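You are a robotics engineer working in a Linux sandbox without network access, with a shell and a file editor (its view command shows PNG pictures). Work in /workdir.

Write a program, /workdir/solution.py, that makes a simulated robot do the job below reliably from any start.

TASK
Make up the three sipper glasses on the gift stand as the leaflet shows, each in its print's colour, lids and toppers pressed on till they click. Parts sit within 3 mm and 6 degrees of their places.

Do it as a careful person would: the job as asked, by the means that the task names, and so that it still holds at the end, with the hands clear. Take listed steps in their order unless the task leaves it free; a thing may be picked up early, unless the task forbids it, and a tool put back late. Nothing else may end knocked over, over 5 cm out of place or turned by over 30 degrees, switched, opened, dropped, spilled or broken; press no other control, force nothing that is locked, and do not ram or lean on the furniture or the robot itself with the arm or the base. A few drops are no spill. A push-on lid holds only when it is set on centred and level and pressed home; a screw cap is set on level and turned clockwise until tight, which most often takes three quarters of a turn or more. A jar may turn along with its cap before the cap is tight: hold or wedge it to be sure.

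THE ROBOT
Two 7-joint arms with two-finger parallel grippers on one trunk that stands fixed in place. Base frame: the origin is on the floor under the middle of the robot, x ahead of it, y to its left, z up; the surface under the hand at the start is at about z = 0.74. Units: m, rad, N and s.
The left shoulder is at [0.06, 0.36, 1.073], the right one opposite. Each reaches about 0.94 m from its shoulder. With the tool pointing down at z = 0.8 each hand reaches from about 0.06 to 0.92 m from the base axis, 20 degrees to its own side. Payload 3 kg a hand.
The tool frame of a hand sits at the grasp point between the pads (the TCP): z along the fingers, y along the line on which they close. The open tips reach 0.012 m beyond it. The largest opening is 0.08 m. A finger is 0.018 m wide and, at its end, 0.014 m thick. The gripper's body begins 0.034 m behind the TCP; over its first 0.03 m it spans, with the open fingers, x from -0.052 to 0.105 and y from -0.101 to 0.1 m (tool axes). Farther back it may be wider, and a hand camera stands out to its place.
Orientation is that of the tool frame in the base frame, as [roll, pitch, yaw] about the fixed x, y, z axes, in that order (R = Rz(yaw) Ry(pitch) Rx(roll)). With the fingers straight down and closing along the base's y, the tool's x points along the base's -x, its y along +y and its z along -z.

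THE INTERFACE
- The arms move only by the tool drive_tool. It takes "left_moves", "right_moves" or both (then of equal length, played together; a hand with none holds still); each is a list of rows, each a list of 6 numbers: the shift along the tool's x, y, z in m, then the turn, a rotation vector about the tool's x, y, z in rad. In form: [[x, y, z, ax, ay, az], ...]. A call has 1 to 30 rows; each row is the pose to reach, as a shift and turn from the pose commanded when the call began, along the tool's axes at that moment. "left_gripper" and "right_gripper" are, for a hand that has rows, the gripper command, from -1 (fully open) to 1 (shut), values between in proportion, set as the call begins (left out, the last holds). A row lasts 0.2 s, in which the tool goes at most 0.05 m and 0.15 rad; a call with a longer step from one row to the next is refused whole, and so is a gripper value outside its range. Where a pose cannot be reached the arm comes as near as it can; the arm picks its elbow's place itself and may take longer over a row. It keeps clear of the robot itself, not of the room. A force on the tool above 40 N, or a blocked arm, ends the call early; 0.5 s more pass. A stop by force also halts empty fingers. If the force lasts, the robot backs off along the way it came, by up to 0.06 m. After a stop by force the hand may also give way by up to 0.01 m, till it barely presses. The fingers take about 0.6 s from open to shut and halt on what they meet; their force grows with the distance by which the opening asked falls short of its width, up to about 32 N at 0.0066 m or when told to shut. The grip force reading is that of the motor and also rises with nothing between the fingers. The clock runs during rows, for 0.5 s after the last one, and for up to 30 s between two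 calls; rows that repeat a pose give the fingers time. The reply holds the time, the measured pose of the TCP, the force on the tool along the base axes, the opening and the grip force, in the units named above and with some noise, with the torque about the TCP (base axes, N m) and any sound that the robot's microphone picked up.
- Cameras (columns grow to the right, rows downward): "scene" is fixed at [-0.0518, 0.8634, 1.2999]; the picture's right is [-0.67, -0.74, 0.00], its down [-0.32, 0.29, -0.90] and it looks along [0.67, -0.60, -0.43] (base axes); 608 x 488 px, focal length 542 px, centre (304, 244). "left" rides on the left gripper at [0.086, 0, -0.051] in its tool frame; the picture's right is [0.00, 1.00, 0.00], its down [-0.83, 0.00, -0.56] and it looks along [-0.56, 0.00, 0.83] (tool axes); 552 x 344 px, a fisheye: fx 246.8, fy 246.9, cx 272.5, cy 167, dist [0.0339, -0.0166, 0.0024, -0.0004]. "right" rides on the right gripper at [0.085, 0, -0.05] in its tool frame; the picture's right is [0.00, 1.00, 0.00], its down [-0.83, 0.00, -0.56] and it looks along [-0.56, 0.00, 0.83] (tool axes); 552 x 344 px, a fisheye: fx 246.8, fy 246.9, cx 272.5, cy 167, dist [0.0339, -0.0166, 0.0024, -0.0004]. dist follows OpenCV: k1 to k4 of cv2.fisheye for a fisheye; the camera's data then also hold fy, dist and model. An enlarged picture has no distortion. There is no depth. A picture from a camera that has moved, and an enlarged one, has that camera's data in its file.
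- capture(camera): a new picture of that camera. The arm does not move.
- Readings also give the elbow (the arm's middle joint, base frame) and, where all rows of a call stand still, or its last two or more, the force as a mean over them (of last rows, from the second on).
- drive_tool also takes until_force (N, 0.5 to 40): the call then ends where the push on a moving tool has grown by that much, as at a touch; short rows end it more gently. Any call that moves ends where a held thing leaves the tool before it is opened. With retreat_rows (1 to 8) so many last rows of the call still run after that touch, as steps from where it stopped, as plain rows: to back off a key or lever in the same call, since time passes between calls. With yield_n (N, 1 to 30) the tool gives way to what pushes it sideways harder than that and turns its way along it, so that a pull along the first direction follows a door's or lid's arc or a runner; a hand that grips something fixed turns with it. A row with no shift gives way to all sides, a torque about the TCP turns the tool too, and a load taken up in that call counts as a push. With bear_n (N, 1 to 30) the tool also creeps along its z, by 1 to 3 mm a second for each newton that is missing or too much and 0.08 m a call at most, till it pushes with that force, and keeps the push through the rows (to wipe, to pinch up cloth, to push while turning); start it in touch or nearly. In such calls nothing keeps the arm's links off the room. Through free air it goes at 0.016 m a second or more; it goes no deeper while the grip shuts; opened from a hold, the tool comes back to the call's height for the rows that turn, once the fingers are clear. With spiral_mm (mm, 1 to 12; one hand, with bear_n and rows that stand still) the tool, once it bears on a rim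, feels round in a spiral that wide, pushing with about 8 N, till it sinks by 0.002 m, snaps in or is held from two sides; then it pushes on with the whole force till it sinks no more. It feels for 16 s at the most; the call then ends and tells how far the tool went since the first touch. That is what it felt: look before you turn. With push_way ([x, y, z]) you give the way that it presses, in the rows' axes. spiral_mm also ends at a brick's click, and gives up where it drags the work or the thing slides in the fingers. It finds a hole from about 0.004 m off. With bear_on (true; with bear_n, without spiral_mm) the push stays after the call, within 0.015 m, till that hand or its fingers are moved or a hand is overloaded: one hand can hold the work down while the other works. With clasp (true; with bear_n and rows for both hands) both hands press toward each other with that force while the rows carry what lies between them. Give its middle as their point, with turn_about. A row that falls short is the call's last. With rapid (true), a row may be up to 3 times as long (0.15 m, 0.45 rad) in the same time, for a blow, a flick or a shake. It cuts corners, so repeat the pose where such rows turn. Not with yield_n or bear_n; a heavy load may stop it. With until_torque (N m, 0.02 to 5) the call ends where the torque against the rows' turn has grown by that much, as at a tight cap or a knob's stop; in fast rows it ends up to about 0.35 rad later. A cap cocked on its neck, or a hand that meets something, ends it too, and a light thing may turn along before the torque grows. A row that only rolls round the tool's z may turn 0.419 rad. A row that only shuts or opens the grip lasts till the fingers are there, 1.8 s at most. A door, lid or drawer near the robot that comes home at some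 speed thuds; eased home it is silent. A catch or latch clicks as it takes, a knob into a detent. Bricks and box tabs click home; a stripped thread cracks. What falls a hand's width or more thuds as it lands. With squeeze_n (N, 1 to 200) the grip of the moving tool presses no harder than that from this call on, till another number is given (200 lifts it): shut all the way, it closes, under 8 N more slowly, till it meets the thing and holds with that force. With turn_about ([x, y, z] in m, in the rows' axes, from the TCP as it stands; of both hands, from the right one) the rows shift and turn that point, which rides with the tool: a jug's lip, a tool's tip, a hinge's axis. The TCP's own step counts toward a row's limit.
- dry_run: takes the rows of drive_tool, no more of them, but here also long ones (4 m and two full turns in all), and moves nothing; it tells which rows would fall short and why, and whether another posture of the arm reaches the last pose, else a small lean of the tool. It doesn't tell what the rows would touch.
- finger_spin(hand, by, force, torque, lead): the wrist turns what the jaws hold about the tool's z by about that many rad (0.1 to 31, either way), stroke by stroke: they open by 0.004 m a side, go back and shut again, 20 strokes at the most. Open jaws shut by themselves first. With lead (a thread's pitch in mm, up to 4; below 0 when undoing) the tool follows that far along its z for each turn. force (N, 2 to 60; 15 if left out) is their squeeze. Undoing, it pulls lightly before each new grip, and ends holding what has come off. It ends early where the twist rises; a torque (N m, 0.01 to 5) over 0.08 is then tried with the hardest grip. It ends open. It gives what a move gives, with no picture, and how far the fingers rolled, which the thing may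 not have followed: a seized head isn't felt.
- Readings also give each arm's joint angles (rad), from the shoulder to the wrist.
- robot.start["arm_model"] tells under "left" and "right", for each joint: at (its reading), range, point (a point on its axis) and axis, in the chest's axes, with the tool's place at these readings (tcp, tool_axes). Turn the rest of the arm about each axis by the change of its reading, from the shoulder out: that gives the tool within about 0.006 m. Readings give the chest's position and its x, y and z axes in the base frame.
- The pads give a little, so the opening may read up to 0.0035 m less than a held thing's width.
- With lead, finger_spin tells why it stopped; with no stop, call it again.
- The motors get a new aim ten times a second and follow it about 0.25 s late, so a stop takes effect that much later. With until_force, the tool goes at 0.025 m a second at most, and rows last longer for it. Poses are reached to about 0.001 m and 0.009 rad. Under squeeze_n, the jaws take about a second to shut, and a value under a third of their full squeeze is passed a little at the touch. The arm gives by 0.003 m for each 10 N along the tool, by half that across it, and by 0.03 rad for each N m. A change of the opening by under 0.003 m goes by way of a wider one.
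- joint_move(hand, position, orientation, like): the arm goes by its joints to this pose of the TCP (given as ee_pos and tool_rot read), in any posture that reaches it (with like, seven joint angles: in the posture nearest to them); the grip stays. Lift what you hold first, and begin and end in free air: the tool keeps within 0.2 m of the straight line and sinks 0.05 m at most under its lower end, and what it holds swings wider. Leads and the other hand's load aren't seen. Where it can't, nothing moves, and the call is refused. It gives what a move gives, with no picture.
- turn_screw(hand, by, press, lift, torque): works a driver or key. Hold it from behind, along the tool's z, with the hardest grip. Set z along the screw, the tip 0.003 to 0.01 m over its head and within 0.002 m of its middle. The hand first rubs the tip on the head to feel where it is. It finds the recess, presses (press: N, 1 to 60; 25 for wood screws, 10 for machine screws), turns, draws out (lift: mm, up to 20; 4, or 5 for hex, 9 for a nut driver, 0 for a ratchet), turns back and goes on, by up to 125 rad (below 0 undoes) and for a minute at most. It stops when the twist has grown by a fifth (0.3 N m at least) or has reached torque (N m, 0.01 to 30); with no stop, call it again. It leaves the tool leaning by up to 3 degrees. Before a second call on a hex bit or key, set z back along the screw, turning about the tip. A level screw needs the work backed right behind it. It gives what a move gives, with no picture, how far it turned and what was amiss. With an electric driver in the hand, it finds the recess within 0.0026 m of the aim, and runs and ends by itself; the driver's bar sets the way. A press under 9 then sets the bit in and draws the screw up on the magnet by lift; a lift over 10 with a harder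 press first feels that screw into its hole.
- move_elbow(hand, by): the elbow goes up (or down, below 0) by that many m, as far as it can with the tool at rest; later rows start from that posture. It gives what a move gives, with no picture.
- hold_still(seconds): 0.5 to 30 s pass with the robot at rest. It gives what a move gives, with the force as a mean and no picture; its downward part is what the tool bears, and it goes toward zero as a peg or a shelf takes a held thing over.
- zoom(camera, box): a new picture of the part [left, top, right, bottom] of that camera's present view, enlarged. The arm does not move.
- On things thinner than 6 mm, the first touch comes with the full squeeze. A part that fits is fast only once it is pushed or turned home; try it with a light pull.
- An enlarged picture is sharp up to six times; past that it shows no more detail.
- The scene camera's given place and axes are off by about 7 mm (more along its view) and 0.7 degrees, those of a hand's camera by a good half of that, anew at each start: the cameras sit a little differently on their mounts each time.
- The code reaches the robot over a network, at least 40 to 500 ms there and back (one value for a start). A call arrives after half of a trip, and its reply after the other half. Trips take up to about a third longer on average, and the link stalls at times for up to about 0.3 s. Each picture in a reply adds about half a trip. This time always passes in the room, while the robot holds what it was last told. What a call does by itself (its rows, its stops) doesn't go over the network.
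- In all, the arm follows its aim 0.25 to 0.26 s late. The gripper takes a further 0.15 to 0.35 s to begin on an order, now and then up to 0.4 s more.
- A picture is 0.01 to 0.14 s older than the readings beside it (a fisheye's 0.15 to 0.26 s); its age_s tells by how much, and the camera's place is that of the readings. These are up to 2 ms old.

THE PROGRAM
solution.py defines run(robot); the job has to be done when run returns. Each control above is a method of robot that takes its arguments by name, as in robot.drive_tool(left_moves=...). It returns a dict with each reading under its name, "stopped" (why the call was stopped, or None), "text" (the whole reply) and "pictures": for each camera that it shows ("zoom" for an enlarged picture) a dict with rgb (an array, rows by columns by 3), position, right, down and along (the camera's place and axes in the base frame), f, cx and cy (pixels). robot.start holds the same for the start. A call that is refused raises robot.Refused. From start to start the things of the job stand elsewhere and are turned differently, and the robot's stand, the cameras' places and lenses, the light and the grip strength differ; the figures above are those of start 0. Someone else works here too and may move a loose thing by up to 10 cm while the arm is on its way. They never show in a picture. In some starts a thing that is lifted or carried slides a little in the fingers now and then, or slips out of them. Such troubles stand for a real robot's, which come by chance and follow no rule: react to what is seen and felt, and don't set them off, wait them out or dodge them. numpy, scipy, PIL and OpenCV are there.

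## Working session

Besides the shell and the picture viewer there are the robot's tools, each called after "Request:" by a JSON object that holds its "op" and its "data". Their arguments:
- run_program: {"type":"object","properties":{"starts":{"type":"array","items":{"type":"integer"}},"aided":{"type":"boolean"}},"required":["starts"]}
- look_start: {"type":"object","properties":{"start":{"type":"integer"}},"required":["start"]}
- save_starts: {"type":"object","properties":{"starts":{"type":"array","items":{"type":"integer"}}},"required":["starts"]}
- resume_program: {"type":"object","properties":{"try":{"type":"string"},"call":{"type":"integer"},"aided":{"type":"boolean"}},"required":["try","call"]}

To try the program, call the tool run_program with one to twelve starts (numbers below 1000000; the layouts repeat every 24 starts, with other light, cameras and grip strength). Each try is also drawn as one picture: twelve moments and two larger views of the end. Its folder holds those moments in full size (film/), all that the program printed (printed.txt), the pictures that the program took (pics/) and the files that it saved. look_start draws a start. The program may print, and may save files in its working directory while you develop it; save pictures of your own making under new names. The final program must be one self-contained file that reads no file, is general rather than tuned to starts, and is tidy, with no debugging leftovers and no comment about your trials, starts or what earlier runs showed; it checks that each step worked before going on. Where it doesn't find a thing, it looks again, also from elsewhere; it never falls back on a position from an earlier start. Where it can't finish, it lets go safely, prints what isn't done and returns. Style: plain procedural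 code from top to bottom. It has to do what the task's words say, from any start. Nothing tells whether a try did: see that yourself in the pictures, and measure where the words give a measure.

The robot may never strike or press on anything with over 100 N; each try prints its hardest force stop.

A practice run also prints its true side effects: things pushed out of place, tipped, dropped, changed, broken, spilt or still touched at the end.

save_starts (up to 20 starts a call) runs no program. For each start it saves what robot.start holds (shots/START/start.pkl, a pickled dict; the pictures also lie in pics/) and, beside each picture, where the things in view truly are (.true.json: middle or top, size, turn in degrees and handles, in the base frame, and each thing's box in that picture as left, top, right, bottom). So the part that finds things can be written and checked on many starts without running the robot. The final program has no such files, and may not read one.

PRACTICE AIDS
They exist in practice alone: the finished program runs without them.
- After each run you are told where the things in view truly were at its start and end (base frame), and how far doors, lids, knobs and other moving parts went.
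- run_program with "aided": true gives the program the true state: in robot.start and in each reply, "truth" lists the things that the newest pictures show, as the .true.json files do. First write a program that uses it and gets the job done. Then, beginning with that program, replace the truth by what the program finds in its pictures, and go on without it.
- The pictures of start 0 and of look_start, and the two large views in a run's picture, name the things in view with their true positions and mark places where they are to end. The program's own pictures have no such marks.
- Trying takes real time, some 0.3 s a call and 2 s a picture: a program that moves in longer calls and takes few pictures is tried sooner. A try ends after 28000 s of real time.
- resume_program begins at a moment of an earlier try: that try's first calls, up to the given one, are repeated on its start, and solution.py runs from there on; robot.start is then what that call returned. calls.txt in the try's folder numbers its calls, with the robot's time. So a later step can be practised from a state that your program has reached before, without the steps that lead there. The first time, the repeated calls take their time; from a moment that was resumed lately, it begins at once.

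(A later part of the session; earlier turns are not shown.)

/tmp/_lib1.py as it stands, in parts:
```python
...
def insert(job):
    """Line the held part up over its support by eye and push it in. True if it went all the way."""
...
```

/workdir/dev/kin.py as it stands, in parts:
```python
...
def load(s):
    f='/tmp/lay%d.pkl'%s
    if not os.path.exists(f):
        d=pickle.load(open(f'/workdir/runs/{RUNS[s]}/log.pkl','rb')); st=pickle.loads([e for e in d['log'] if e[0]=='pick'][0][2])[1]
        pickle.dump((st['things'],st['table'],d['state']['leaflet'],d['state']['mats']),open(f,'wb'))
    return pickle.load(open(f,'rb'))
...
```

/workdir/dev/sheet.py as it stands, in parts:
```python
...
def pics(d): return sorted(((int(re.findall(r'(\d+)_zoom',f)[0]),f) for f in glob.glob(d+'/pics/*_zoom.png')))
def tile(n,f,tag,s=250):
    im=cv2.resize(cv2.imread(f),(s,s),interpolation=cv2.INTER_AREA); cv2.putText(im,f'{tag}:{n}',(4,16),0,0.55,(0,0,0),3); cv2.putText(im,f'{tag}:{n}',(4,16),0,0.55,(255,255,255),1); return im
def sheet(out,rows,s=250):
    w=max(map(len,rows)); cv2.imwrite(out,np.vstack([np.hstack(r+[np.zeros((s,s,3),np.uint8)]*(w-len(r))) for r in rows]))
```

```bash
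cd /workdir && cut -c1-170 runs/044_start110/log.txt | tail -22; ./mk && python3 dev/lint.py && mkdir -p old/v31 && cp dev/p[1-5].py solution.py old/v31/ && md5sum solution.py && diff old/v30/solution.py solution.py | wc -l
```

```text
 427  441 stock [ 0.446  1.136 -0.566  0.582] missing [] s-:54 lpu:64/20 lpi:76 lye:82/20 bpu:65 bpi:56 bye:53 spu:70 spi:61 sye:62 tpu:57 tpi:55 tye:61 gye:76 gpu:77 gpi
 433  447 PICK ('boot', 'pink') 
 450  463 !! examine left None  d004
 450  463 !! no job ('boot', 'pink')
 514  498 !! stock [ 0.446  1.136 -0.57   0.582] missing [] s-:54 gye:76 gpu:77 gpi:54/90 lpu:66/20 lpi:76 lye:81/20 bpi:55 bye:52 spu:69 spi:63 sye:58 tpu:57 tpi:55 tye:
 536  525 PICK ('boot', 'pink') 
 554  541   examine left pin boot sc56 tilt0.3 at [0.94  0.302 0.751] moved 2.2 d005
 565  554   picked ('boot', 'pink') left -29/-34 > -20/-15 rest19 gap 0.0543 F 21.3 off [ 0.3 -0.3  0.5] held [-1.9  0.  22.5]
 574  561   grip pin boot sc54 tilt21.7 at [0.669 0.01  0.788] shift [ 0.6 -0.4  0.6] turn 1.7 d006
 579  563   grip pin boot sc53 tilt19.7 at [0.67  0.009 0.777] shift [-0.3 -0.4 -0.2] turn 0.1 d007
 584  569 !  set down ('boot', 'pink') True tilt 19 [  0.3   0.  -10.5]
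 590  576 PICK ('boot', 'pink') 
 602  589   examine left pin boot sc68 tilt0.2 at [0.673 0.007 0.751] moved 4.1 d008
 609  598   picked ('boot', 'pink') left -18/0 > -16/0 ('stand', None) gap 0.0554 F 20.9 off [-0.3  0.  -0.1] held [-0.2  0.  10.9]
 615  602   grip pin boot sc52 tilt0.3 at [0.595 0.094 0.786] shift [-0.4 -0.5  0.3] turn 0.1 d009
 615  602   support - stand sc64 tilt0.1 at [0.542 0.092 0.751] shift [-4.2  2.5 -0. ] d010
 621  605   grip pin boot sc49 tilt0.4 at [0.541 0.091 0.774] shift [-0.  -0.1 -0.3] turn 0.2 d011
 621  605   support - stand sc57 tilt0.5 at [0.542 0.092 0.752] shift [ 0.1 -0.   0.2] d012
 629  611   PUSH ('boot', 'pink') True 0.0 [-0.7 -0.1  0.7] 
 635  615   sits True pin boot sc79 tilt0.2 at [0.542 0.093 0.763] off [0.2 0.9 0.5]
 635  615 RESULT True
 638  620 !  END 1 pics 53 dry 20 elbow None jm 9 MB 516
1805 solution.py
unused {'run'}
unused local park {None}
unused local find_stand {'row'}
long [] lines 1805
3d799d9b63a80da44f450f2de73bbb64  solution.py
26
```

Request:
{"op": "run_program", "data": {"starts": [132,133,134,135,136,137,138,139,140,141,142,143]}}

```text
start 132: the program ran to its end; ended at 1245 s after 1133 calls; force stops 0; side effects: none; picture: runs/045_start132/film.png
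truly, at the start (base frame, m): gift stand middle [0.78, 0.156, 0.749], turned 178.0 degrees; purple glass boot middle [0.858, 0.599, 0.751], turned -160.0 degrees; sipper glass middle [0.832, 0.318, 0.783], turned -88.0 degrees; purple straw middle [0.786, -0.175, 0.815], turned 0.0 degrees; pink glass boot middle [0.716, 0.503, 0.76], turned 170.0 degrees; sipper glass middle [0.584, 0.643, 0.765], turned 10.0 degrees; pink straw middle [0.606, -0.175, 0.815], turned 0.0 degrees; yellow glass boot middle [0.589, 0.231, 0.751], turned -97.0 degrees; sipper glass middle [0.624, 0.448, 0.792], turned -179.0 degrees; yellow straw middle [0.696, -0.175, 0.815], turned 0.0 degrees; purple sipper lid middle [0.624, -0.084, 0.758], turned 119.0 degrees; purple straw topper middle [0.779, -0.054, 0.758], turned 56.0 degrees; pink sipper lid middle [0.528, -0.057, 0.749], turned -91.0 degrees; pink straw topper middle [0.817, 0.042, 0.749], turned 106.0 degrees; yellow sipper lid middle [0.842, -0.192, 0.755], turned 9.0 degrees; yellow straw topper middle [0.592, -0.245, 0.749], turned -94.0 degrees
truly, at the end (base frame, m): gift stand middle [0.78, 0.156, 0.749], turned 178.0 degrees; purple glass boot middle [0.861, 0.154, 0.763], turned 169.0 degrees; sipper glass middle [0.861, 0.154, 0.798], turned -90.0 degrees; purple straw middle [0.86, 0.154, 0.826], turned -34.0 degrees; pink glass boot middle [0.78, 0.157, 0.763], turned 137.0 degrees; sipper glass middle [0.781, 0.157, 0.798], turned -162.0 degrees; pink straw middle [0.781, 0.156, 0.826], turned 28.0 degrees; yellow glass boot middle [0.697, 0.16, 0.763], turned -84.0 degrees; sipper glass middle [0.697, 0.16, 0.798], turned 150.0 degrees; yellow straw middle [0.697, 0.16, 0.826], turned 12.0 degrees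; purple sipper lid middle [0.861, 0.154, 0.843], turned 173.0 degrees; purple straw topper middle [0.861, 0.154, 0.891], turned 118.0 degrees; pink sipper lid middle [0.781, 0.157, 0.843], turned -99.0 degrees; pink straw topper middle [0.781, 0.156, 0.891], turned 178.0 degrees; yellow sipper lid middle [0.697, 0.16, 0.843], turned 42.0 degrees; yellow straw topper middle [0.697, 0.16, 0.891], turned -122.0 degrees

start 133: the program ran to its end; ended at 1128 s after 676 calls; force stops 0; side effects: none; picture: runs/045_start133/film.png
truly, at the start (base frame, m): gift stand middle [0.627, 0.074, 0.749], turned -94.0 degrees; purple glass boot middle [0.666, 0.507, 0.751], turned -19.0 degrees; sipper glass middle [0.476, 0.149, 0.783], turned -81.0 degrees; purple straw middle [0.686, -0.275, 0.815], turned 0.0 degrees; pink glass boot middle [0.457, 0.522, 0.751], turned 19.0 degrees; sipper glass middle [0.429, 0.333, 0.765], turned -91.0 degrees; pink straw middle [0.506, -0.275, 0.815], turned 0.0 degrees; yellow glass boot middle [0.737, 0.163, 0.751], turned -162.0 degrees; sipper glass middle [0.702, 0.39, 0.792], turned 23.0 degrees; yellow straw middle [0.596, -0.275, 0.815], turned 0.0 degrees; purple sipper lid middle [0.503, 0.005, 0.749], turned -145.0 degrees; purple straw topper middle [0.542, -0.249, 0.758], turned -92.0 degrees; pink sipper lid middle [0.691, -0.217, 0.758], turned 17.0 degrees; pink straw topper middle [0.763, 0.074, 0.749], turned 64.0 degrees; yellow sipper lid middle [0.743, -0.014, 0.749], turned 84.0 degrees; yellow straw topper middle [0.651, -0.314, 0.749], turned 166.0 degrees
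truly, at the end (base frame, m): gift stand middle [0.627, 0.074, 0.749], turned -94.0 degrees; purple glass boot middle [0.633, 0.156, 0.763], turned -39.0 degrees; sipper glass middle [0.634, 0.157, 0.798], turned -70.0 degrees; purple straw middle [0.634, 0.157, 0.826], turned 42.0 degrees; pink glass boot middle [0.628, 0.075, 0.763], turned -32.0 degrees; sipper glass middle [0.628, 0.075, 0.798], turned -60.0 degrees; pink straw middle [0.627, 0.075, 0.826], turned 26.0 degrees; yellow glass boot middle [0.622, -0.008, 0.763], turned 179.0 degrees; sipper glass middle [0.623, -0.007, 0.798], turned -11.0 degrees; yellow straw middle [0.622, -0.007, 0.826], turned 26.0 degrees; purple sipper lid middle [0.634, 0.157, 0.843], turned 178.0 degrees; purple straw topper middle [0.634, 0.157, 0.891], turned -34.0 degrees; pink sipper lid middle [0.628, 0.075, 0.843], turned 13.0 degrees; pink straw topper middle [0.627, 0.075, 0.891], turned 26.0 degrees; yellow sipper lid middle [0.623, -0.007, 0.843], turned 116.0 degrees; yellow straw topper middle [0.622, -0.007, 0.891], turned 146.0 degrees

start 134: the program ran to its end; ended at 2089 s after 1134 calls; force stops 0; side effects: none; picture: runs/045_start134/film.png
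truly, at the start (base frame, m): gift stand middle [0.541, 0.093, 0.749], turned 103.0 degrees; purple glass boot middle [0.591, 0.295, 0.76], turned 173.0 degrees; sipper glass middle [0.698, 0.427, 0.792], turned -52.0 degrees; purple straw middle [0.736, -0.275, 0.815], turned 0.0 degrees; pink glass boot middle [0.863, 0.329, 0.751], turned 43.0 degrees; sipper glass middle [0.539, 0.536, 0.765], turned 179.0 degrees; pink straw middle [0.556, -0.275, 0.815], turned 0.0 degrees; yellow glass boot middle [0.743, 0.14, 0.751], turned 7.0 degrees; sipper glass middle [0.682, 0.285, 0.792], turned 102.0 degrees; yellow straw middle [0.646, -0.275, 0.815], turned 0.0 degrees; purple sipper lid middle [0.79, -0.2, 0.755], turned -100.0 degrees; purple straw topper middle [0.496, -0.129, 0.749], turned 154.0 degrees; pink sipper lid middle [0.619, -0.194, 0.758], turned 50.0 degrees; pink straw topper middle [0.871, -0.326, 0.749], turned 0.0 degrees; yellow sipper lid middle [0.724, -0.081, 0.755], turned -57.0 degrees; yellow straw topper middle [0.548, -0.144, 0.758], turned -90.0 degrees
truly, at the end (base frame, m): gift stand middle [0.541, 0.093, 0.749], turned 103.0 degrees; purple glass boot middle [0.56, 0.014, 0.763], turned 129.0 degrees; sipper glass middle [0.561, 0.014, 0.798], turned -99.0 degrees; purple straw middle [0.56, 0.014, 0.826], turned 28.0 degrees; pink glass boot middle [0.542, 0.094, 0.763], turned -4.0 degrees; sipper glass middle [0.541, 0.094, 0.798], turned -33.0 degrees; pink straw middle [0.542, 0.094, 0.826], turned 29.0 degrees; yellow glass boot middle [0.522, 0.173, 0.763], turned -13.0 degrees; sipper glass middle [0.522, 0.173, 0.798], turned 85.0 degrees; yellow straw middle [0.523, 0.173, 0.826], turned 163.0 degrees; purple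 sipper lid middle [0.561, 0.014, 0.843], turned -33.0 degrees; purple straw topper middle [0.56, 0.014, 0.891], turned -77.0 degrees; pink sipper lid middle [0.541, 0.094, 0.843], turned 24.0 degrees; pink straw topper middle [0.541, 0.094, 0.891], turned 43.0 degrees; yellow sipper lid middle [0.522, 0.173, 0.843], turned -14.0 degrees; yellow straw topper middle [0.52, 0.172, 0.891], turned -75.0 degrees

start 135: the program ran to its end; ended at 1418 s after 811 calls; force stops 0; side effects: none; picture: runs/045_start135/film.png
truly, at the start (base frame, m): gift stand middle [0.661, 0.069, 0.749], turned -88.0 degrees; purple glass boot middle [0.524, 0.474, 0.756], turned 160.0 degrees; sipper glass middle [0.743, 0.513, 0.783], turned -20.0 degrees; purple straw middle [0.736, -0.275, 0.815], turned 0.0 degrees; pink glass boot middle [0.778, 0.326, 0.76], turned 36.0 degrees; sipper glass middle [0.634, 0.511, 0.783], turned 159.0 degrees; pink straw middle [0.556, -0.275, 0.815], turned 0.0 degrees; yellow glass boot middle [0.53, 0.158, 0.751], turned -35.0 degrees; sipper glass middle [0.503, 0.049, 0.783], turned 82.0 degrees; yellow straw middle [0.646, -0.275, 0.815], turned 0.0 degrees; purple sipper lid middle [0.582, -0.409, 0.749], turned -18.0 degrees; purple straw topper middle [0.795, -0.178, 0.749], turned -18.0 degrees; pink sipper lid middle [0.476, -0.205, 0.749], turned -100.0 degrees; pink straw topper middle [0.772, 0.016, 0.749], turned -54.0 degrees; yellow sipper lid middle [0.917, -0.213, 0.749], turned -74.0 degrees; yellow straw topper middle [0.719, -0.092, 0.758], turned -47.0 degrees
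truly, at the end (base frame, m): gift stand middle [0.661, 0.069, 0.749], turned -88.0 degrees; purple glass boot middle [0.658, 0.151, 0.763], turned 165.0 degrees; sipper glass middle [0.659, 0.152, 0.798], turned -50.0 degrees; purple straw middle [0.66, 0.152, 0.826], turned -178.0 degrees; pink glass boot middle [0.661, 0.068, 0.763], turned 7.0 degrees; sipper glass middle [0.661, 0.068, 0.798], turned 115.0 degrees; pink straw middle [0.66, 0.068, 0.826], turned 31.0 degrees; yellow glass boot middle [0.664, -0.012, 0.763], turned -4.0 degrees; sipper glass middle [0.665, -0.012, 0.798], turned 82.0 degrees; yellow straw middle [0.664, -0.011, 0.826], turned -6.0 degrees; purple sipper lid middle [0.659, 0.152, 0.843], turned 27.0 degrees; purple straw topper middle [0.66, 0.152, 0.891], turned -29.0 degrees; pink sipper lid middle [0.661, 0.068, 0.843], turned -71.0 degrees; pink straw topper middle [0.661, 0.068, 0.891], turned 90.0 degrees; yellow sipper lid middle [0.665, -0.012, 0.843], turned -78.0 degrees; yellow straw topper middle [0.665, -0.012, 0.891], turned -149.0 degrees

start 136: the program ran to its end; ended at 1058 s after 707 calls; force stops 0; side effects: none; picture: runs/045_start136/film.png
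truly, at the start (base frame, m): gift stand middle [0.58, 0.212, 0.749], turned -180.0 degrees; purple glass boot middle [0.754, 0.318, 0.751], turned -1.0 degrees; sipper glass middle [0.701, 0.53, 0.792], turned 35.0 degrees; purple straw middle [0.7, -0.169, 0.815], turned -2.0 degrees; pink glass boot middle [0.716, 0.422, 0.76], turned 53.0 degrees; sipper glass middle [0.665, 0.63, 0.783], turned -129.0 degrees; pink straw middle [0.521, -0.164, 0.815], turned -2.0 degrees; yellow glass boot middle [0.435, 0.422, 0.756], turned -33.0 degrees; sipper glass middle [0.539, 0.403, 0.792], turned -106.0 degrees; yellow straw middle [0.61, -0.166, 0.815], turned -2.0 degrees; purple sipper lid middle [0.48, 0.088, 0.749], turned -51.0 degrees; purple straw topper middle [0.808, -0.255, 0.749], turned 151.0 degrees; pink sipper lid middle [0.445, -0.275, 0.749], turned -118.0 degrees; pink straw topper middle [0.793, -0.094, 0.749], turned 94.0 degrees; yellow sipper lid middle [0.698, -0.326, 0.749], turned 123.0 degrees; yellow straw topper middle [0.669, 0.085, 0.749], turned 111.0 degrees
truly, at the end (base frame, m): gift stand middle [0.581, 0.211, 0.749], turned -180.0 degrees; purple glass boot middle [0.663, 0.211, 0.763], turned -15.0 degrees; sipper glass middle [0.663, 0.211, 0.798], turned 5.0 degrees; purple straw middle [0.663, 0.21, 0.826], turned 28.0 degrees; pink glass boot middle [0.58, 0.211, 0.763], turned 68.0 degrees; sipper glass middle [0.581, 0.21, 0.798], turned -173.0 degrees; pink straw middle [0.581, 0.211, 0.826], turned 30.0 degrees; yellow glass boot middle [0.499, 0.211, 0.763], turned -72.0 degrees; sipper glass middle [0.5, 0.211, 0.798], turned -121.0 degrees; yellow straw middle [0.499, 0.211, 0.826], turned 29.0 degrees; purple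 sipper lid middle [0.663, 0.211, 0.843], turned -175.0 degrees; purple straw topper middle [0.663, 0.21, 0.891], turned 121.0 degrees; pink sipper lid middle [0.581, 0.21, 0.843], turned -80.0 degrees; pink straw topper middle [0.581, 0.211, 0.891], turned 60.0 degrees; yellow sipper lid middle [0.5, 0.211, 0.843], turned 159.0 degrees; yellow straw topper middle [0.499, 0.211, 0.891], turned 180.0 degrees

start 137: the program ran to its end; ended at 1206 s after 793 calls; force stops 0; side effects: none; picture: runs/045_start137/film.png
truly, at the start (base frame, m): gift stand middle [0.734, 0.115, 0.749], turned -120.0 degrees; purple glass boot middle [0.479, 0.189, 0.751], turned 175.0 degrees; sipper glass middle [0.767, 0.523, 0.765], turned 7.0 degrees; purple straw middle [0.739, -0.311, 0.815], turned -6.0 degrees; pink glass boot middle [0.552, 0.242, 0.756], turned -88.0 degrees; sipper glass middle [0.547, 0.517, 0.783], turned 45.0 degrees; pink straw middle [0.56, -0.291, 0.815], turned -6.0 degrees; yellow glass boot middle [0.629, 0.325, 0.76], turned 30.0 degrees; sipper glass middle [0.685, 0.446, 0.792], turned 146.0 degrees; yellow straw middle [0.65, -0.301, 0.815], turned -6.0 degrees; purple sipper lid middle [0.789, -0.222, 0.758], turned -158.0 degrees; purple straw topper middle [0.598, 0.002, 0.749], turned -68.0 degrees; pink sipper lid middle [0.563, 0.141, 0.749], turned 27.0 degrees; pink straw topper middle [0.728, -0.054, 0.749], turned -20.0 degrees; yellow sipper lid middle [0.509, -0.227, 0.754], turned 162.0 degrees; yellow straw topper middle [0.805, -0.048, 0.749], turned 172.0 degrees
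truly, at the end (base frame, m): gift stand middle [0.734, 0.115, 0.749], turned -120.0 degrees; purple glass boot middle [0.776, 0.186, 0.763], turned -169.0 degrees; sipper glass middle [0.777, 0.186, 0.798], turned 109.0 degrees; purple straw middle [0.777, 0.186, 0.826], turned -81.0 degrees; pink glass boot middle [0.734, 0.114, 0.763], turned -60.0 degrees; sipper glass middle [0.734, 0.114, 0.798], turned -45.0 degrees; pink straw middle [0.734, 0.115, 0.826], turned 12.0 degrees; yellow glass boot middle [0.693, 0.043, 0.763], turned -5.0 degrees; sipper glass middle [0.694, 0.043, 0.798], turned 71.0 degrees; yellow straw middle [0.694, 0.043, 0.826], turned 8.0 degrees; purple sipper lid middle [0.777, 0.186, 0.843], turned -97.0 degrees; purple straw topper middle [0.777, 0.186, 0.891], turned -120.0 degrees; pink sipper lid middle [0.734, 0.114, 0.843], turned 13.0 degrees; pink straw topper middle [0.734, 0.114, 0.891], turned -57.0 degrees; yellow sipper lid middle [0.694, 0.043, 0.843], turned 101.0 degrees; yellow straw topper middle [0.693, 0.045, 0.891], turned -120.0 degrees

start 138: the program ran to its end; ended at 1166 s after 655 calls; force stops 0; side effects: none; picture: runs/045_start138/film.png
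truly, at the start (base frame, m): gift stand middle [0.616, 0.185, 0.749], turned -90.0 degrees; purple glass boot middle [0.503, 0.32, 0.751], turned -162.0 degrees; sipper glass middle [0.727, 0.114, 0.783], turned 31.0 degrees; purple straw middle [0.651, -0.159, 0.815], turned 4.0 degrees; pink glass boot middle [0.781, 0.497, 0.756], turned -10.0 degrees; sipper glass middle [0.439, 0.611, 0.783], turned 16.0 degrees; pink straw middle [0.472, -0.172, 0.815], turned 4.0 degrees; yellow glass boot middle [0.478, 0.119, 0.751], turned -106.0 degrees; sipper glass middle [0.584, 0.567, 0.792], turned -152.0 degrees; yellow straw middle [0.561, -0.165, 0.815], turned 4.0 degrees; purple sipper lid middle [0.534, -0.292, 0.749], turned -78.0 degrees; purple straw topper middle [0.613, 0.022, 0.758], turned -89.0 degrees; pink sipper lid middle [0.547, -0.066, 0.758], turned 68.0 degrees; pink straw topper middle [0.75, 0.031, 0.749], turned -132.0 degrees; yellow sipper lid middle [0.706, -0.141, 0.755], turned -175.0 degrees; yellow straw topper middle [0.481, -0.004, 0.758], turned -66.0 degrees
truly, at the end (base frame, m): gift stand middle [0.616, 0.185, 0.749], turned -90.0 degrees; purple glass boot middle [0.616, 0.267, 0.763], turned -159.0 degrees; sipper glass middle [0.616, 0.267, 0.798], turned 47.0 degrees; purple straw middle [0.616, 0.268, 0.826], turned 37.0 degrees; pink glass boot middle [0.617, 0.186, 0.763], turned -69.0 degrees; sipper glass middle [0.618, 0.186, 0.798], turned -59.0 degrees; pink straw middle [0.617, 0.186, 0.826], turned 35.0 degrees; yellow glass boot middle [0.615, 0.102, 0.763], turned -86.0 degrees; sipper glass middle [0.615, 0.103, 0.798], turned 148.0 degrees; yellow straw middle [0.614, 0.103, 0.826], turned 19.0 degrees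; purple sipper lid middle [0.616, 0.267, 0.843], turned -97.0 degrees; purple straw topper middle [0.616, 0.267, 0.891], turned -150.0 degrees; pink sipper lid middle [0.618, 0.186, 0.843], turned 107.0 degrees; pink straw topper middle [0.618, 0.186, 0.891], turned -150.0 degrees; yellow sipper lid middle [0.615, 0.103, 0.843], turned -96.0 degrees; yellow straw topper middle [0.615, 0.103, 0.891], turned -30.0 degrees

start 139: the program ran to its end; ended at 1107 s after 718 calls; force stops 0; side effects: none; picture: runs/045_start139/film.png
truly, at the start (base frame, m): gift stand middle [0.733, 0.116, 0.749], turned -88.0 degrees; purple glass boot middle [0.847, 0.475, 0.757], turned -76.0 degrees; sipper glass middle [0.798, 0.39, 0.792], turned -96.0 degrees; purple straw middle [0.786, -0.225, 0.815], turned 0.0 degrees; pink glass boot middle [0.847, 0.058, 0.751], turned 179.0 degrees; sipper glass middle [0.58, 0.581, 0.765], turned 172.0 degrees; pink straw middle [0.606, -0.225, 0.815], turned 0.0 degrees; yellow glass boot middle [0.763, 0.567, 0.751], turned -92.0 degrees; sipper glass middle [0.604, 0.325, 0.792], turned -81.0 degrees; yellow straw middle [0.696, -0.225, 0.815], turned 0.0 degrees; purple sipper lid middle [0.646, -0.327, 0.749], turned 113.0 degrees; purple straw topper middle [0.824, 0.196, 0.749], turned 16.0 degrees; pink sipper lid middle [0.571, 0.05, 0.749], turned -47.0 degrees; pink straw topper middle [0.532, -0.256, 0.749], turned 58.0 degrees; yellow sipper lid middle [0.575, 0.141, 0.749], turned 127.0 degrees; yellow straw topper middle [0.669, -0.168, 0.758], turned -86.0 degrees
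truly, at the end (base frame, m): gift stand middle [0.733, 0.116, 0.749], turned -88.0 degrees; purple glass boot middle [0.729, 0.199, 0.763], turned -130.0 degrees; sipper glass middle [0.729, 0.198, 0.798], turned -108.0 degrees; purple straw middle [0.73, 0.198, 0.826], turned -58.0 degrees; pink glass boot middle [0.732, 0.116, 0.763], turned 136.0 degrees; sipper glass middle [0.731, 0.116, 0.798], turned -167.0 degrees; pink straw middle [0.731, 0.115, 0.826], turned 18.0 degrees; yellow glass boot middle [0.737, 0.035, 0.763], turned -119.0 degrees; sipper glass middle [0.737, 0.036, 0.798], turned -108.0 degrees; yellow straw middle [0.737, 0.035, 0.826], turned 18.0 degrees; purple sipper lid middle [0.729, 0.198, 0.843], turned 140.0 degrees; purple straw topper middle [0.73, 0.198, 0.891], turned 152.0 degrees; pink sipper lid middle [0.731, 0.116, 0.843], turned -51.0 degrees; pink straw topper middle [0.731, 0.115, 0.891], turned 152.0 degrees; yellow sipper lid middle [0.737, 0.036, 0.843], turned 131.0 degrees; yellow straw topper middle [0.737, 0.035, 0.891], turned -148.0 degrees

start 140: the program ran to its end; ended at 1195 s after 618 calls; force stops 0; side effects: none; picture: runs/045_start140/film.png
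truly, at the start (base frame, m): gift stand middle [0.665, 0.216, 0.749], turned 4.0 degrees; purple glass boot middle [0.587, 0.384, 0.76], turned 78.0 degrees; sipper glass middle [0.913, 0.514, 0.783], turned -61.0 degrees; purple straw middle [0.736, -0.225, 0.815], turned 0.0 degrees; pink glass boot middle [0.636, 0.085, 0.751], turned 3.0 degrees; sipper glass middle [0.54, 0.515, 0.792], turned -131.0 degrees; pink straw middle [0.556, -0.225, 0.815], turned 0.0 degrees; yellow glass boot middle [0.464, 0.251, 0.751], turned -32.0 degrees; sipper glass middle [0.698, 0.458, 0.792], turned -98.0 degrees; yellow straw middle [0.646, -0.225, 0.815], turned 0.0 degrees; purple sipper lid middle [0.521, 0.006, 0.749], turned -173.0 degrees; purple straw topper middle [0.795, -0.247, 0.749], turned -22.0 degrees; pink sipper lid middle [0.769, -0.083, 0.758], turned 35.0 degrees; pink straw topper middle [0.644, -0.177, 0.758], turned 116.0 degrees; yellow sipper lid middle [0.514, -0.307, 0.749], turned -132.0 degrees; yellow straw topper middle [0.647, -0.082, 0.758], turned -31.0 degrees
truly, at the end (base frame, m): gift stand middle [0.665, 0.216, 0.749], turned 4.0 degrees; purple glass boot middle [0.584, 0.21, 0.763], turned 67.0 degrees; sipper glass middle [0.585, 0.21, 0.798], turned -88.0 degrees; purple straw middle [0.585, 0.21, 0.826], turned 33.0 degrees; pink glass boot middle [0.665, 0.215, 0.763], turned 2.0 degrees; sipper glass middle [0.665, 0.215, 0.798], turned -157.0 degrees; pink straw middle [0.666, 0.216, 0.826], turned 34.0 degrees; yellow glass boot middle [0.747, 0.222, 0.763], turned -29.0 degrees; sipper glass middle [0.747, 0.223, 0.798], turned -109.0 degrees; yellow straw middle [0.746, 0.223, 0.826], turned 34.0 degrees; purple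 sipper lid middle [0.585, 0.21, 0.843], turned -145.0 degrees; purple straw topper middle [0.585, 0.21, 0.891], turned 64.0 degrees; pink sipper lid middle [0.665, 0.215, 0.843], turned 36.0 degrees; pink straw topper middle [0.665, 0.215, 0.891], turned -177.0 degrees; yellow sipper lid middle [0.747, 0.223, 0.843], turned -161.0 degrees; yellow straw topper middle [0.747, 0.223, 0.891], turned -57.0 degrees

start 141: the program ran to its end; ended at 1017 s after 703 calls; force stops 0; side effects: none; picture: runs/045_start141/film.png
truly, at the start (base frame, m): gift stand middle [0.606, 0.203, 0.749], turned -104.0 degrees; purple glass boot middle [0.74, 0.256, 0.751], turned -147.0 degrees; sipper glass middle [0.403, 0.41, 0.765], turned 98.0 degrees; purple straw middle [0.686, -0.175, 0.815], turned 0.0 degrees; pink glass boot middle [0.476, 0.544, 0.76], turned 51.0 degrees; sipper glass middle [0.465, 0.252, 0.783], turned 0.0 degrees; pink straw middle [0.506, -0.175, 0.815], turned 0.0 degrees; yellow glass boot middle [0.742, 0.448, 0.76], turned 61.0 degrees; sipper glass middle [0.585, 0.557, 0.792], turned -5.0 degrees; yellow straw middle [0.596, -0.175, 0.815], turned 0.0 degrees; purple sipper lid middle [0.49, -0.296, 0.749], turned -112.0 degrees; purple straw topper middle [0.561, -0.14, 0.758], turned -23.0 degrees; pink sipper lid middle [0.823, -0.215, 0.749], turned 161.0 degrees; pink straw topper middle [0.65, -0.193, 0.758], turned 103.0 degrees; yellow sipper lid middle [0.735, -0.006, 0.757], turned 164.0 degrees; yellow straw topper middle [0.769, -0.291, 0.749], turned -13.0 degrees
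truly, at the end (base frame, m): gift stand middle [0.606, 0.203, 0.749], turned -104.0 degrees; purple glass boot middle [0.625, 0.282, 0.763], turned -146.0 degrees; sipper glass middle [0.625, 0.282, 0.798], turned -114.0 degrees; purple straw middle [0.625, 0.282, 0.826], turned 17.0 degrees; pink glass boot middle [0.606, 0.203, 0.763], turned 53.0 degrees; sipper glass middle [0.606, 0.203, 0.798], turned -29.0 degrees; pink straw middle [0.605, 0.203, 0.826], turned 17.0 degrees; yellow glass boot middle [0.587, 0.124, 0.763], turned 48.0 degrees; sipper glass middle [0.587, 0.124, 0.798], turned -64.0 degrees; yellow straw middle [0.587, 0.124, 0.826], turned 31.0 degrees; purple sipper lid middle [0.625, 0.282, 0.843], turned -71.0 degrees; purple straw topper middle [0.625, 0.281, 0.891], turned -43.0 degrees; pink sipper lid middle [0.606, 0.203, 0.843], turned 154.0 degrees; pink straw topper middle [0.606, 0.203, 0.891], turned -163.0 degrees; yellow sipper lid middle [0.587, 0.124, 0.843], turned 168.0 degrees; yellow straw topper middle [0.587, 0.124, 0.891], turned 17.0 degrees

start 142: the program ran to its end; ended at 1115 s after 695 calls; force stops 0; side effects: none; picture: runs/045_start142/film.png
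truly, at the start (base frame, m): gift stand middle [0.643, 0.244, 0.749], turned 11.0 degrees; purple glass boot middle [0.534, 0.369, 0.76], turned 68.0 degrees; sipper glass middle [0.649, 0.414, 0.792], turned -9.0 degrees; purple straw middle [0.679, -0.211, 0.815], turned -2.0 degrees; pink glass boot middle [0.525, 0.604, 0.751], turned 8.0 degrees; sipper glass middle [0.514, 0.463, 0.792], turned 118.0 degrees; pink straw middle [0.499, -0.204, 0.815], turned -2.0 degrees; yellow glass boot middle [0.417, 0.5, 0.751], turned 48.0 degrees; sipper glass middle [0.854, 0.528, 0.783], turned 122.0 degrees; yellow straw middle [0.589, -0.208, 0.815], turned -2.0 degrees; purple sipper lid middle [0.738, 0.043, 0.749], turned 108.0 degrees; purple straw topper middle [0.639, -0.14, 0.758], turned -167.0 degrees; pink sipper lid middle [0.452, 0.237, 0.749], turned -139.0 degrees; pink straw topper middle [0.819, -0.071, 0.749], turned -93.0 degrees; yellow sipper lid middle [0.582, 0.091, 0.749], turned 86.0 degrees; yellow straw topper middle [0.549, -0.148, 0.758], turned -134.0 degrees
truly, at the end (base frame, m): gift stand middle [0.643, 0.244, 0.749], turned 11.0 degrees; purple glass boot middle [0.563, 0.228, 0.763], turned 154.0 degrees; sipper glass middle [0.563, 0.229, 0.798], turned -28.0 degrees; purple straw middle [0.562, 0.229, 0.826], turned 38.0 degrees; pink glass boot middle [0.642, 0.244, 0.763], turned -53.0 degrees; sipper glass middle [0.641, 0.244, 0.798], turned 99.0 degrees; pink straw middle [0.64, 0.245, 0.826], turned 39.0 degrees; yellow glass boot middle [0.724, 0.26, 0.763], turned 28.0 degrees; sipper glass middle [0.724, 0.259, 0.798], turned 103.0 degrees; yellow straw middle [0.723, 0.259, 0.826], turned 42.0 degrees; purple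 sipper lid middle [0.563, 0.229, 0.843], turned 126.0 degrees; purple straw topper middle [0.562, 0.229, 0.891], turned -109.0 degrees; pink sipper lid middle [0.641, 0.244, 0.843], turned -152.0 degrees; pink straw topper middle [0.641, 0.244, 0.891], turned -109.0 degrees; yellow sipper lid middle [0.724, 0.259, 0.843], turned 103.0 degrees; yellow straw topper middle [0.724, 0.259, 0.891], turned -49.0 degrees

start 143: the program ran to its end; ended at 1382 s after 720 calls; force stops 0; side effects: none; picture: runs/045_start143/film.png
truly, at the start (base frame, m): gift stand middle [0.573, 0.116, 0.749], turned -93.0 degrees; purple glass boot middle [0.515, 0.382, 0.76], turned -107.0 degrees; sipper glass middle [0.676, 0.439, 0.792], turned 54.0 degrees; purple straw middle [0.669, -0.229, 0.815], turned 1.0 degrees; pink glass boot middle [0.407, 0.277, 0.751], turned 2.0 degrees; sipper glass middle [0.723, 0.277, 0.783], turned -114.0 degrees; pink straw middle [0.489, -0.231, 0.815], turned 1.0 degrees; yellow glass boot middle [0.55, 0.52, 0.757], turned 146.0 degrees; sipper glass middle [0.701, 0.103, 0.783], turned -67.0 degrees; yellow straw middle [0.579, -0.23, 0.815], turned 1.0 degrees; purple sipper lid middle [0.39, -0.172, 0.749], turned -112.0 degrees; purple straw topper middle [0.514, -0.187, 0.758], turned -53.0 degrees; pink sipper lid middle [0.468, 0.185, 0.749], turned -93.0 degrees; pink straw topper middle [0.695, -0.301, 0.749], turned 56.0 degrees; yellow sipper lid middle [0.705, 0.024, 0.749], turned 93.0 degrees; yellow straw topper middle [0.372, 0.143, 0.749], turned -131.0 degrees
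truly, at the end (base frame, m): gift stand middle [0.573, 0.116, 0.749], turned -93.0 degrees; purple glass boot middle [0.577, 0.197, 0.763], turned -111.0 degrees; sipper glass middle [0.576, 0.196, 0.798], turned 19.0 degrees; purple straw middle [0.576, 0.197, 0.826], turned 44.0 degrees; pink glass boot middle [0.572, 0.116, 0.763], turned -1.0 degrees; sipper glass middle [0.572, 0.116, 0.798], turned -114.0 degrees; pink straw middle [0.572, 0.116, 0.826], turned 27.0 degrees; yellow glass boot middle [0.567, 0.034, 0.763], turned 25.0 degrees; sipper glass middle [0.567, 0.035, 0.798], turned -84.0 degrees; yellow straw middle [0.566, 0.035, 0.826], turned 27.0 degrees; purple sipper lid middle [0.576, 0.196, 0.843], turned -72.0 degrees; purple straw topper middle [0.576, 0.196, 0.891], turned 27.0 degrees; pink sipper lid middle [0.572, 0.116, 0.843], turned -142.0 degrees; pink straw topper middle [0.572, 0.116, 0.891], turned -153.0 degrees; yellow sipper lid middle [0.567, 0.035, 0.843], turned 102.0 degrees; yellow straw topper middle [0.567, 0.035, 0.891], turned -93.0 degrees
```

```bash
cd /workdir; md5sum solution.py; ls runs | tail -20; ls runs/045_start134 | head; for d in runs/045_start1*; do echo $d $(wc -c < $d/printed.txt) $(ls $d/pics | wc -l) $(wc -l < $d/calls.txt); done; cat dev/sheet.py
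```

```text
3d799d9b63a80da44f450f2de73bbb64  solution.py
039_start128
039_start129
039_start130
039_start131
040_start129
041_start110
042_start110
044_start110
045_start132
045_start133
045_start134
045_start135
045_start136
045_start137
045_start138
045_start139
045_start140
045_start141
045_start142
045_start143
calls.txt
film
film.png
pics
printed.txt
solution.py
runs/045_start132 0 272 1133
runs/045_start133 0 236 676
runs/045_start134 0 408 1134
runs/045_start135 0 294 811
runs/045_start136 0 272 707
runs/045_start137 0 292 793
runs/045_start138 0 234 655
runs/045_start139 0 256 718
runs/045_start140 0 236 618
runs/045_start141 0 244 703
runs/045_start142 0 260 695
runs/045_start143 0 268 720
import glob,re,sys,cv2,numpy as np
def pics(d): return sorted(((int(re.findall(r'(\d+)_zoom',f)[0]),f) for f in glob.glob(d+'/pics/*_zoom.png')))
def tile(n,f,tag,s=250):
    im=cv2.resize(cv2.imread(f),(s,s),interpolation=cv2.INTER_AREA); cv2.putText(im,f'{tag}:{n}',(4,16),0,0.55,(0,0,0),3); cv2.putText(im,f'{tag}:{n}',(4,16),0,0.55,(255,255,255),1); return im
def sheet(out,rows,s=250):
    w=max(map(len,rows)); cv2.imwrite(out,np.vstack([np.hstack(r+[np.zeros((s,s,3),np.uint8)]*(w-len(r))) for r in rows]))
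```

```bash
cd /workdir; cat > dev/extra.py <<'E'
import sys,glob,json,re
sys.path.insert(0,'dev')
from sheet import *
for d in sorted(glob.glob('runs/045_start1*')):
    P=pics(d)
    J=[json.load(open(f.replace('.png','.json'))) for n,f in P]
    key=lambda j:(round(j['f'],1),round(j['cx'],1),round(j['cy'],1))
    S=set(key(j) for j in J[:10])
    hit=[n for (n,f),j in zip(P,J) if key(j) in S]
    st=[hit[i] for i in range(0,len(hit),10)]
    print(d,len(P),len(hit)/10,st)
E
python dev/extra.py; tail -3 runs/045_start132/calls.txt; grep -c . runs/045_start132/calls.txt; awk '{print $3}' runs/045_start132/calls.txt | sort | uniq -c | sort -rn | head; head -5 runs/045_start132/calls.txt
```

```text
runs/045_start132 133 1.0 [6]
runs/045_start133 115 1.0 [6]
runs/045_start134 201 5.0 [6, 160, 267, 751, 912]
runs/045_start135 144 3.0 [6, 157, 201]
runs/045_start136 133 2.0 [6, 382]
runs/045_start137 143 2.0 [6, 224]
runs/045_start138 114 1.0 [6]
runs/045_start139 125 1.0 [6]
runs/045_start140 115 1.0 [6]
runs/045_start141 119 1.0 [6]
runs/045_start142 127 2.0 [6, 544]
runs/045_start143 131 2.0 [6, 328]
1131 1238.1 s zoom
1132 1241.2 s drive_tool
1133 1244.5 s joint_move
1133
   1133 s
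1 1.8 s drive_tool
2 3.9 s joint_move
3 5.3 s drive_tool
4 6.9 s drive_tool
5 7.0 s zoom
```

View /workdir/runs/045_start134/film.png

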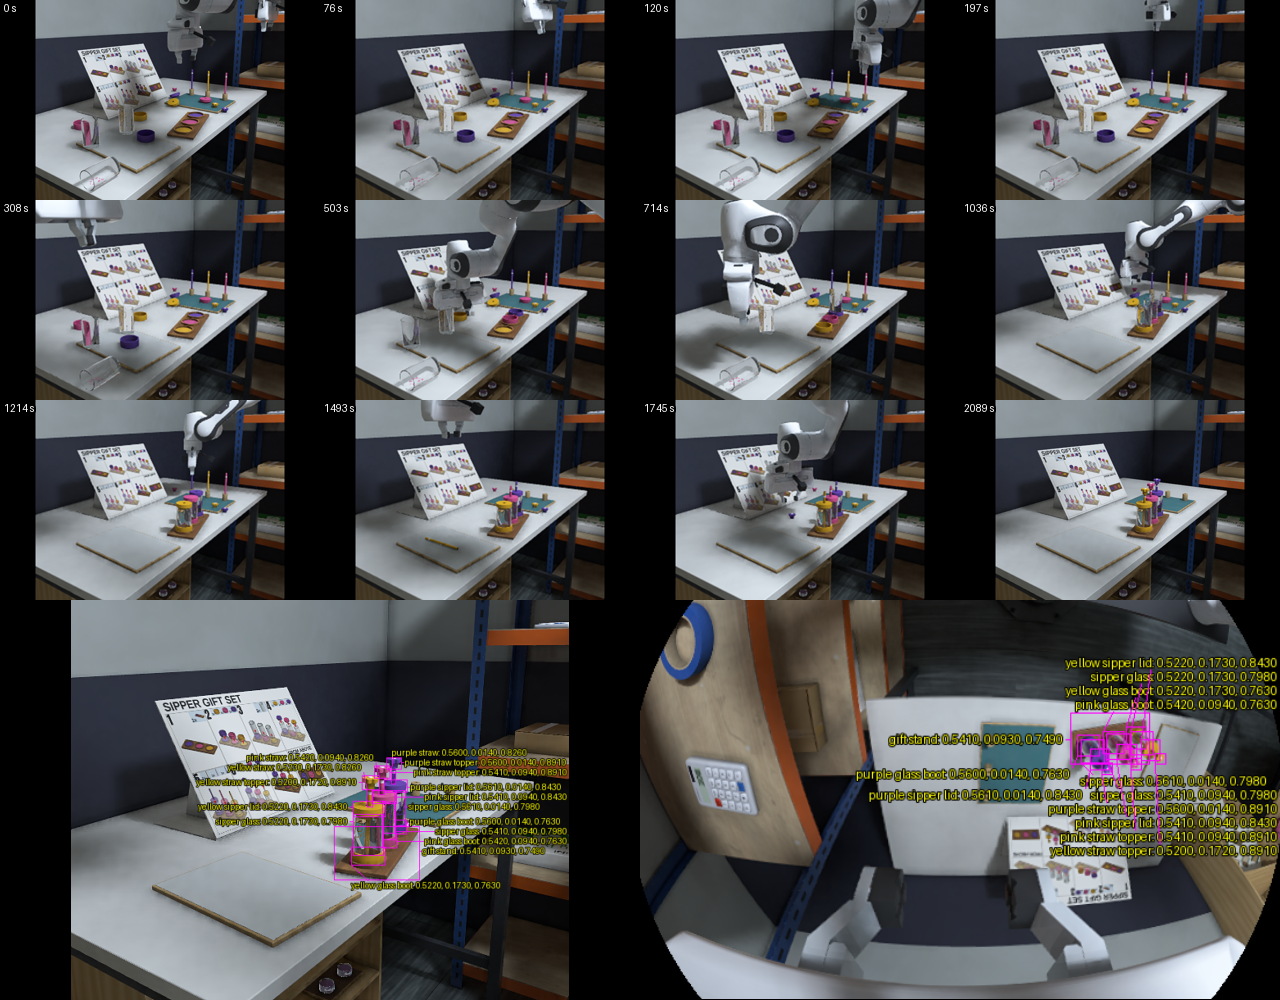

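```bash
cd /workdir; cat > dev/extra2.py <<'E'
import sys
sys.path.insert(0,'dev')
from sheet import *
ev=[(134,160),(134,267),(134,751),(134,912),(135,157),(135,201),(136,382),(137,224),(142,544),(143,328)]
rows=[]
for s,n0 in ev:
    P=[(n,f) for n,f in pics(f'runs/045_start{s}') if n<n0][-5:]
    rows.append([tile(n,f,s,260) for n,f in P])
sheet('dev/x1.png',rows[:5],260); sheet('dev/x2.png',rows[5:],260)
for s,n0 in ev:
    L=open(f'runs/045_start{s}/calls.txt').read().split('\n')
    print(s,n0,' | '.join(L[n0-22:n0]))
E
python dev/extra2.py
```

```text
134 160 139 308.7 s zoom | 140 311.4 s drive_tool | 141 311.8 s zoom | 142 314.6 s drive_tool | 143 315.0 s zoom | 144 316.7 s drive_tool | 145 319.6 s joint_move | 146 322.7 s drive_tool | 147 326.4 s drive_tool | 148 326.8 s zoom | 149 329.6 s drive_tool | 150 330.0 s zoom | 151 332.6 s drive_tool | 152 333.0 s zoom | 153 335.7 s drive_tool | 154 336.1 s zoom | 155 359.8 s drive_tool | 156 362.3 s joint_move | 157 362.9 s dry_run | 158 369.0 s drive_tool | 159 371.4 s drive_tool | 160 371.7 s zoom
134 267 246 541.8 s zoom | 247 544.5 s drive_tool | 248 544.9 s zoom | 249 547.5 s drive_tool | 250 547.9 s zoom | 251 550.7 s drive_tool | 252 551.1 s zoom | 253 577.4 s drive_tool | 254 580.6 s joint_move | 255 581.2 s dry_run | 256 587.3 s drive_tool | 257 589.7 s drive_tool | 258 590.1 s zoom | 259 592.3 s drive_tool | 260 593.8 s drive_tool | 261 594.1 s zoom | 262 596.4 s drive_tool | 263 598.1 s drive_tool | 264 599.6 s drive_tool | 265 603.3 s drive_tool | 266 605.4 s drive_tool | 267 608.4 s drive_tool
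134 751 730 1411.1 s dry_run | 731 1411.5 s dry_run | 732 1411.9 s dry_run | 733 1412.3 s dry_run | 734 1412.8 s dry_run | 735 1413.2 s dry_run | 736 1413.6 s dry_run | 737 1414.1 s dry_run | 738 1414.5 s dry_run | 739 1415.0 s dry_run | 740 1415.4 s dry_run | 741 1415.8 s dry_run | 742 1416.2 s dry_run | 743 1416.6 s dry_run | 744 1417.0 s dry_run | 745 1417.4 s dry_run | 746 1417.8 s dry_run | 747 1418.3 s dry_run | 748 1418.7 s dry_run | 749 1419.1 s dry_run | 750 1419.5 s dry_run | 751 1420.0 s dry_run
134 912 891 1657.6 s dry_run | 892 1664.0 s drive_tool | 893 1666.5 s drive_tool | 894 1666.8 s zoom | 895 1667.5 s dry_run | 896 1669.4 s drive_tool | 897 1671.1 s drive_tool | 898 1671.5 s zoom | 899 1684.8 s dry_run | 900 1685.2 s dry_run | 901 1685.6 s dry_run | 902 1686.0 s dry_run | 903 1686.5 s dry_run | 904 1687.0 s dry_run | 905 1687.4 s dry_run | 906 1687.8 s dry_run | 907 1688.2 s dry_run | 908 1688.7 s dry_run | 909 1690.4 s drive_tool | 910 1691.7 s move_elbow | 911 1693.2 s drive_tool | 912 1694.7 s drive_tool
135 157 136 288.0 s zoom | 137 290.6 s drive_tool | 138 291.0 s zoom | 139 293.6 s drive_tool | 140 293.9 s zoom | 141 295.6 s drive_tool | 142 298.4 s joint_move | 143 301.4 s drive_tool | 144 305.0 s drive_tool | 145 305.4 s zoom | 146 308.0 s drive_tool | 147 308.3 s zoom | 148 310.8 s drive_tool | 149 311.1 s zoom | 150 313.7 s drive_tool | 151 314.0 s zoom | 152 338.9 s drive_tool | 153 341.1 s joint_move | 154 347.0 s drive_tool | 155 349.3 s drive_tool | 156 349.6 s zoom | 157 351.6 s drive_tool
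135 201 180 389.8 s drive_tool | 181 391.8 s joint_move | 182 394.9 s drive_tool | 183 398.5 s drive_tool | 184 398.9 s zoom | 185 401.5 s drive_tool | 186 401.8 s zoom | 187 404.2 s drive_tool | 188 404.6 s zoom | 189 407.2 s drive_tool | 190 407.5 s zoom | 191 431.7 s drive_tool | 192 434.0 s joint_move | 193 439.6 s drive_tool | 194 441.8 s drive_tool | 195 442.2 s zoom | 196 444.2 s drive_tool | 197 445.8 s drive_tool | 198 446.1 s zoom | 199 448.2 s drive_tool | 200 449.9 s drive_tool | 201 451.3 s drive_tool
136 382 361 550.9 s drive_tool | 362 550.9 s zoom | 363 553.0 s drive_tool | 364 553.0 s zoom | 365 555.3 s drive_tool | 366 555.5 s zoom | 367 578.4 s drive_tool | 368 580.3 s joint_move | 369 580.4 s dry_run | 370 580.5 s dry_run | 371 580.6 s dry_run | 372 580.8 s dry_run | 373 581.3 s dry_run | 374 586.8 s drive_tool | 375 589.0 s drive_tool | 376 589.1 s zoom | 377 589.2 s dry_run | 378 590.8 s drive_tool | 379 592.0 s drive_tool | 380 592.0 s zoom | 381 592.5 s dry_run | 382 594.0 s drive_tool
137 224 203 322.1 s zoom | 204 324.6 s drive_tool | 205 324.6 s zoom | 206 325.9 s drive_tool | 207 327.8 s joint_move | 208 330.6 s drive_tool | 209 333.9 s drive_tool | 210 334.0 s zoom | 211 336.3 s drive_tool | 212 336.3 s zoom | 213 338.4 s drive_tool | 214 338.4 s zoom | 215 340.7 s drive_tool | 216 340.7 s zoom | 217 367.5 s drive_tool | 218 370.2 s joint_move | 219 376.0 s drive_tool | 220 378.0 s drive_tool | 221 378.0 s zoom | 222 379.7 s drive_tool | 223 381.1 s drive_tool | 224 381.1 s zoom
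142 544 523 848.3 s dry_run | 524 848.5 s dry_run | 525 849.1 s dry_run | 526 856.5 s drive_tool | 527 857.6 s drive_tool | 528 859.2 s drive_tool | 529 859.4 s zoom | 530 859.7 s dry_run | 531 862.1 s drive_tool | 532 863.3 s drive_tool | 533 863.5 s zoom | 534 864.0 s dry_run | 535 865.5 s drive_tool | 536 866.7 s drive_tool | 537 868.0 s drive_tool | 538 872.6 s drive_tool | 539 874.3 s drive_tool | 540 880.0 s drive_tool | 541 881.2 s drive_tool | 542 881.4 s zoom | 543 884.1 s drive_tool | 544 885.4 s drive_tool
143 328 307 577.4 s drive_tool | 308 577.9 s zoom | 309 580.7 s drive_tool | 310 581.2 s zoom | 311 613.0 s drive_tool | 312 615.6 s joint_move | 313 622.7 s drive_tool | 314 624.8 s drive_tool | 315 625.3 s zoom | 316 627.6 s drive_tool | 317 629.4 s drive_tool | 318 629.9 s zoom | 319 632.9 s drive_tool | 320 636.5 s joint_move | 321 642.8 s drive_tool | 322 645.0 s drive_tool | 323 645.5 s zoom | 324 647.9 s drive_tool | 325 649.7 s drive_tool | 326 650.2 s zoom | 327 652.6 s drive_tool | 328 654.3 s drive_tool
```

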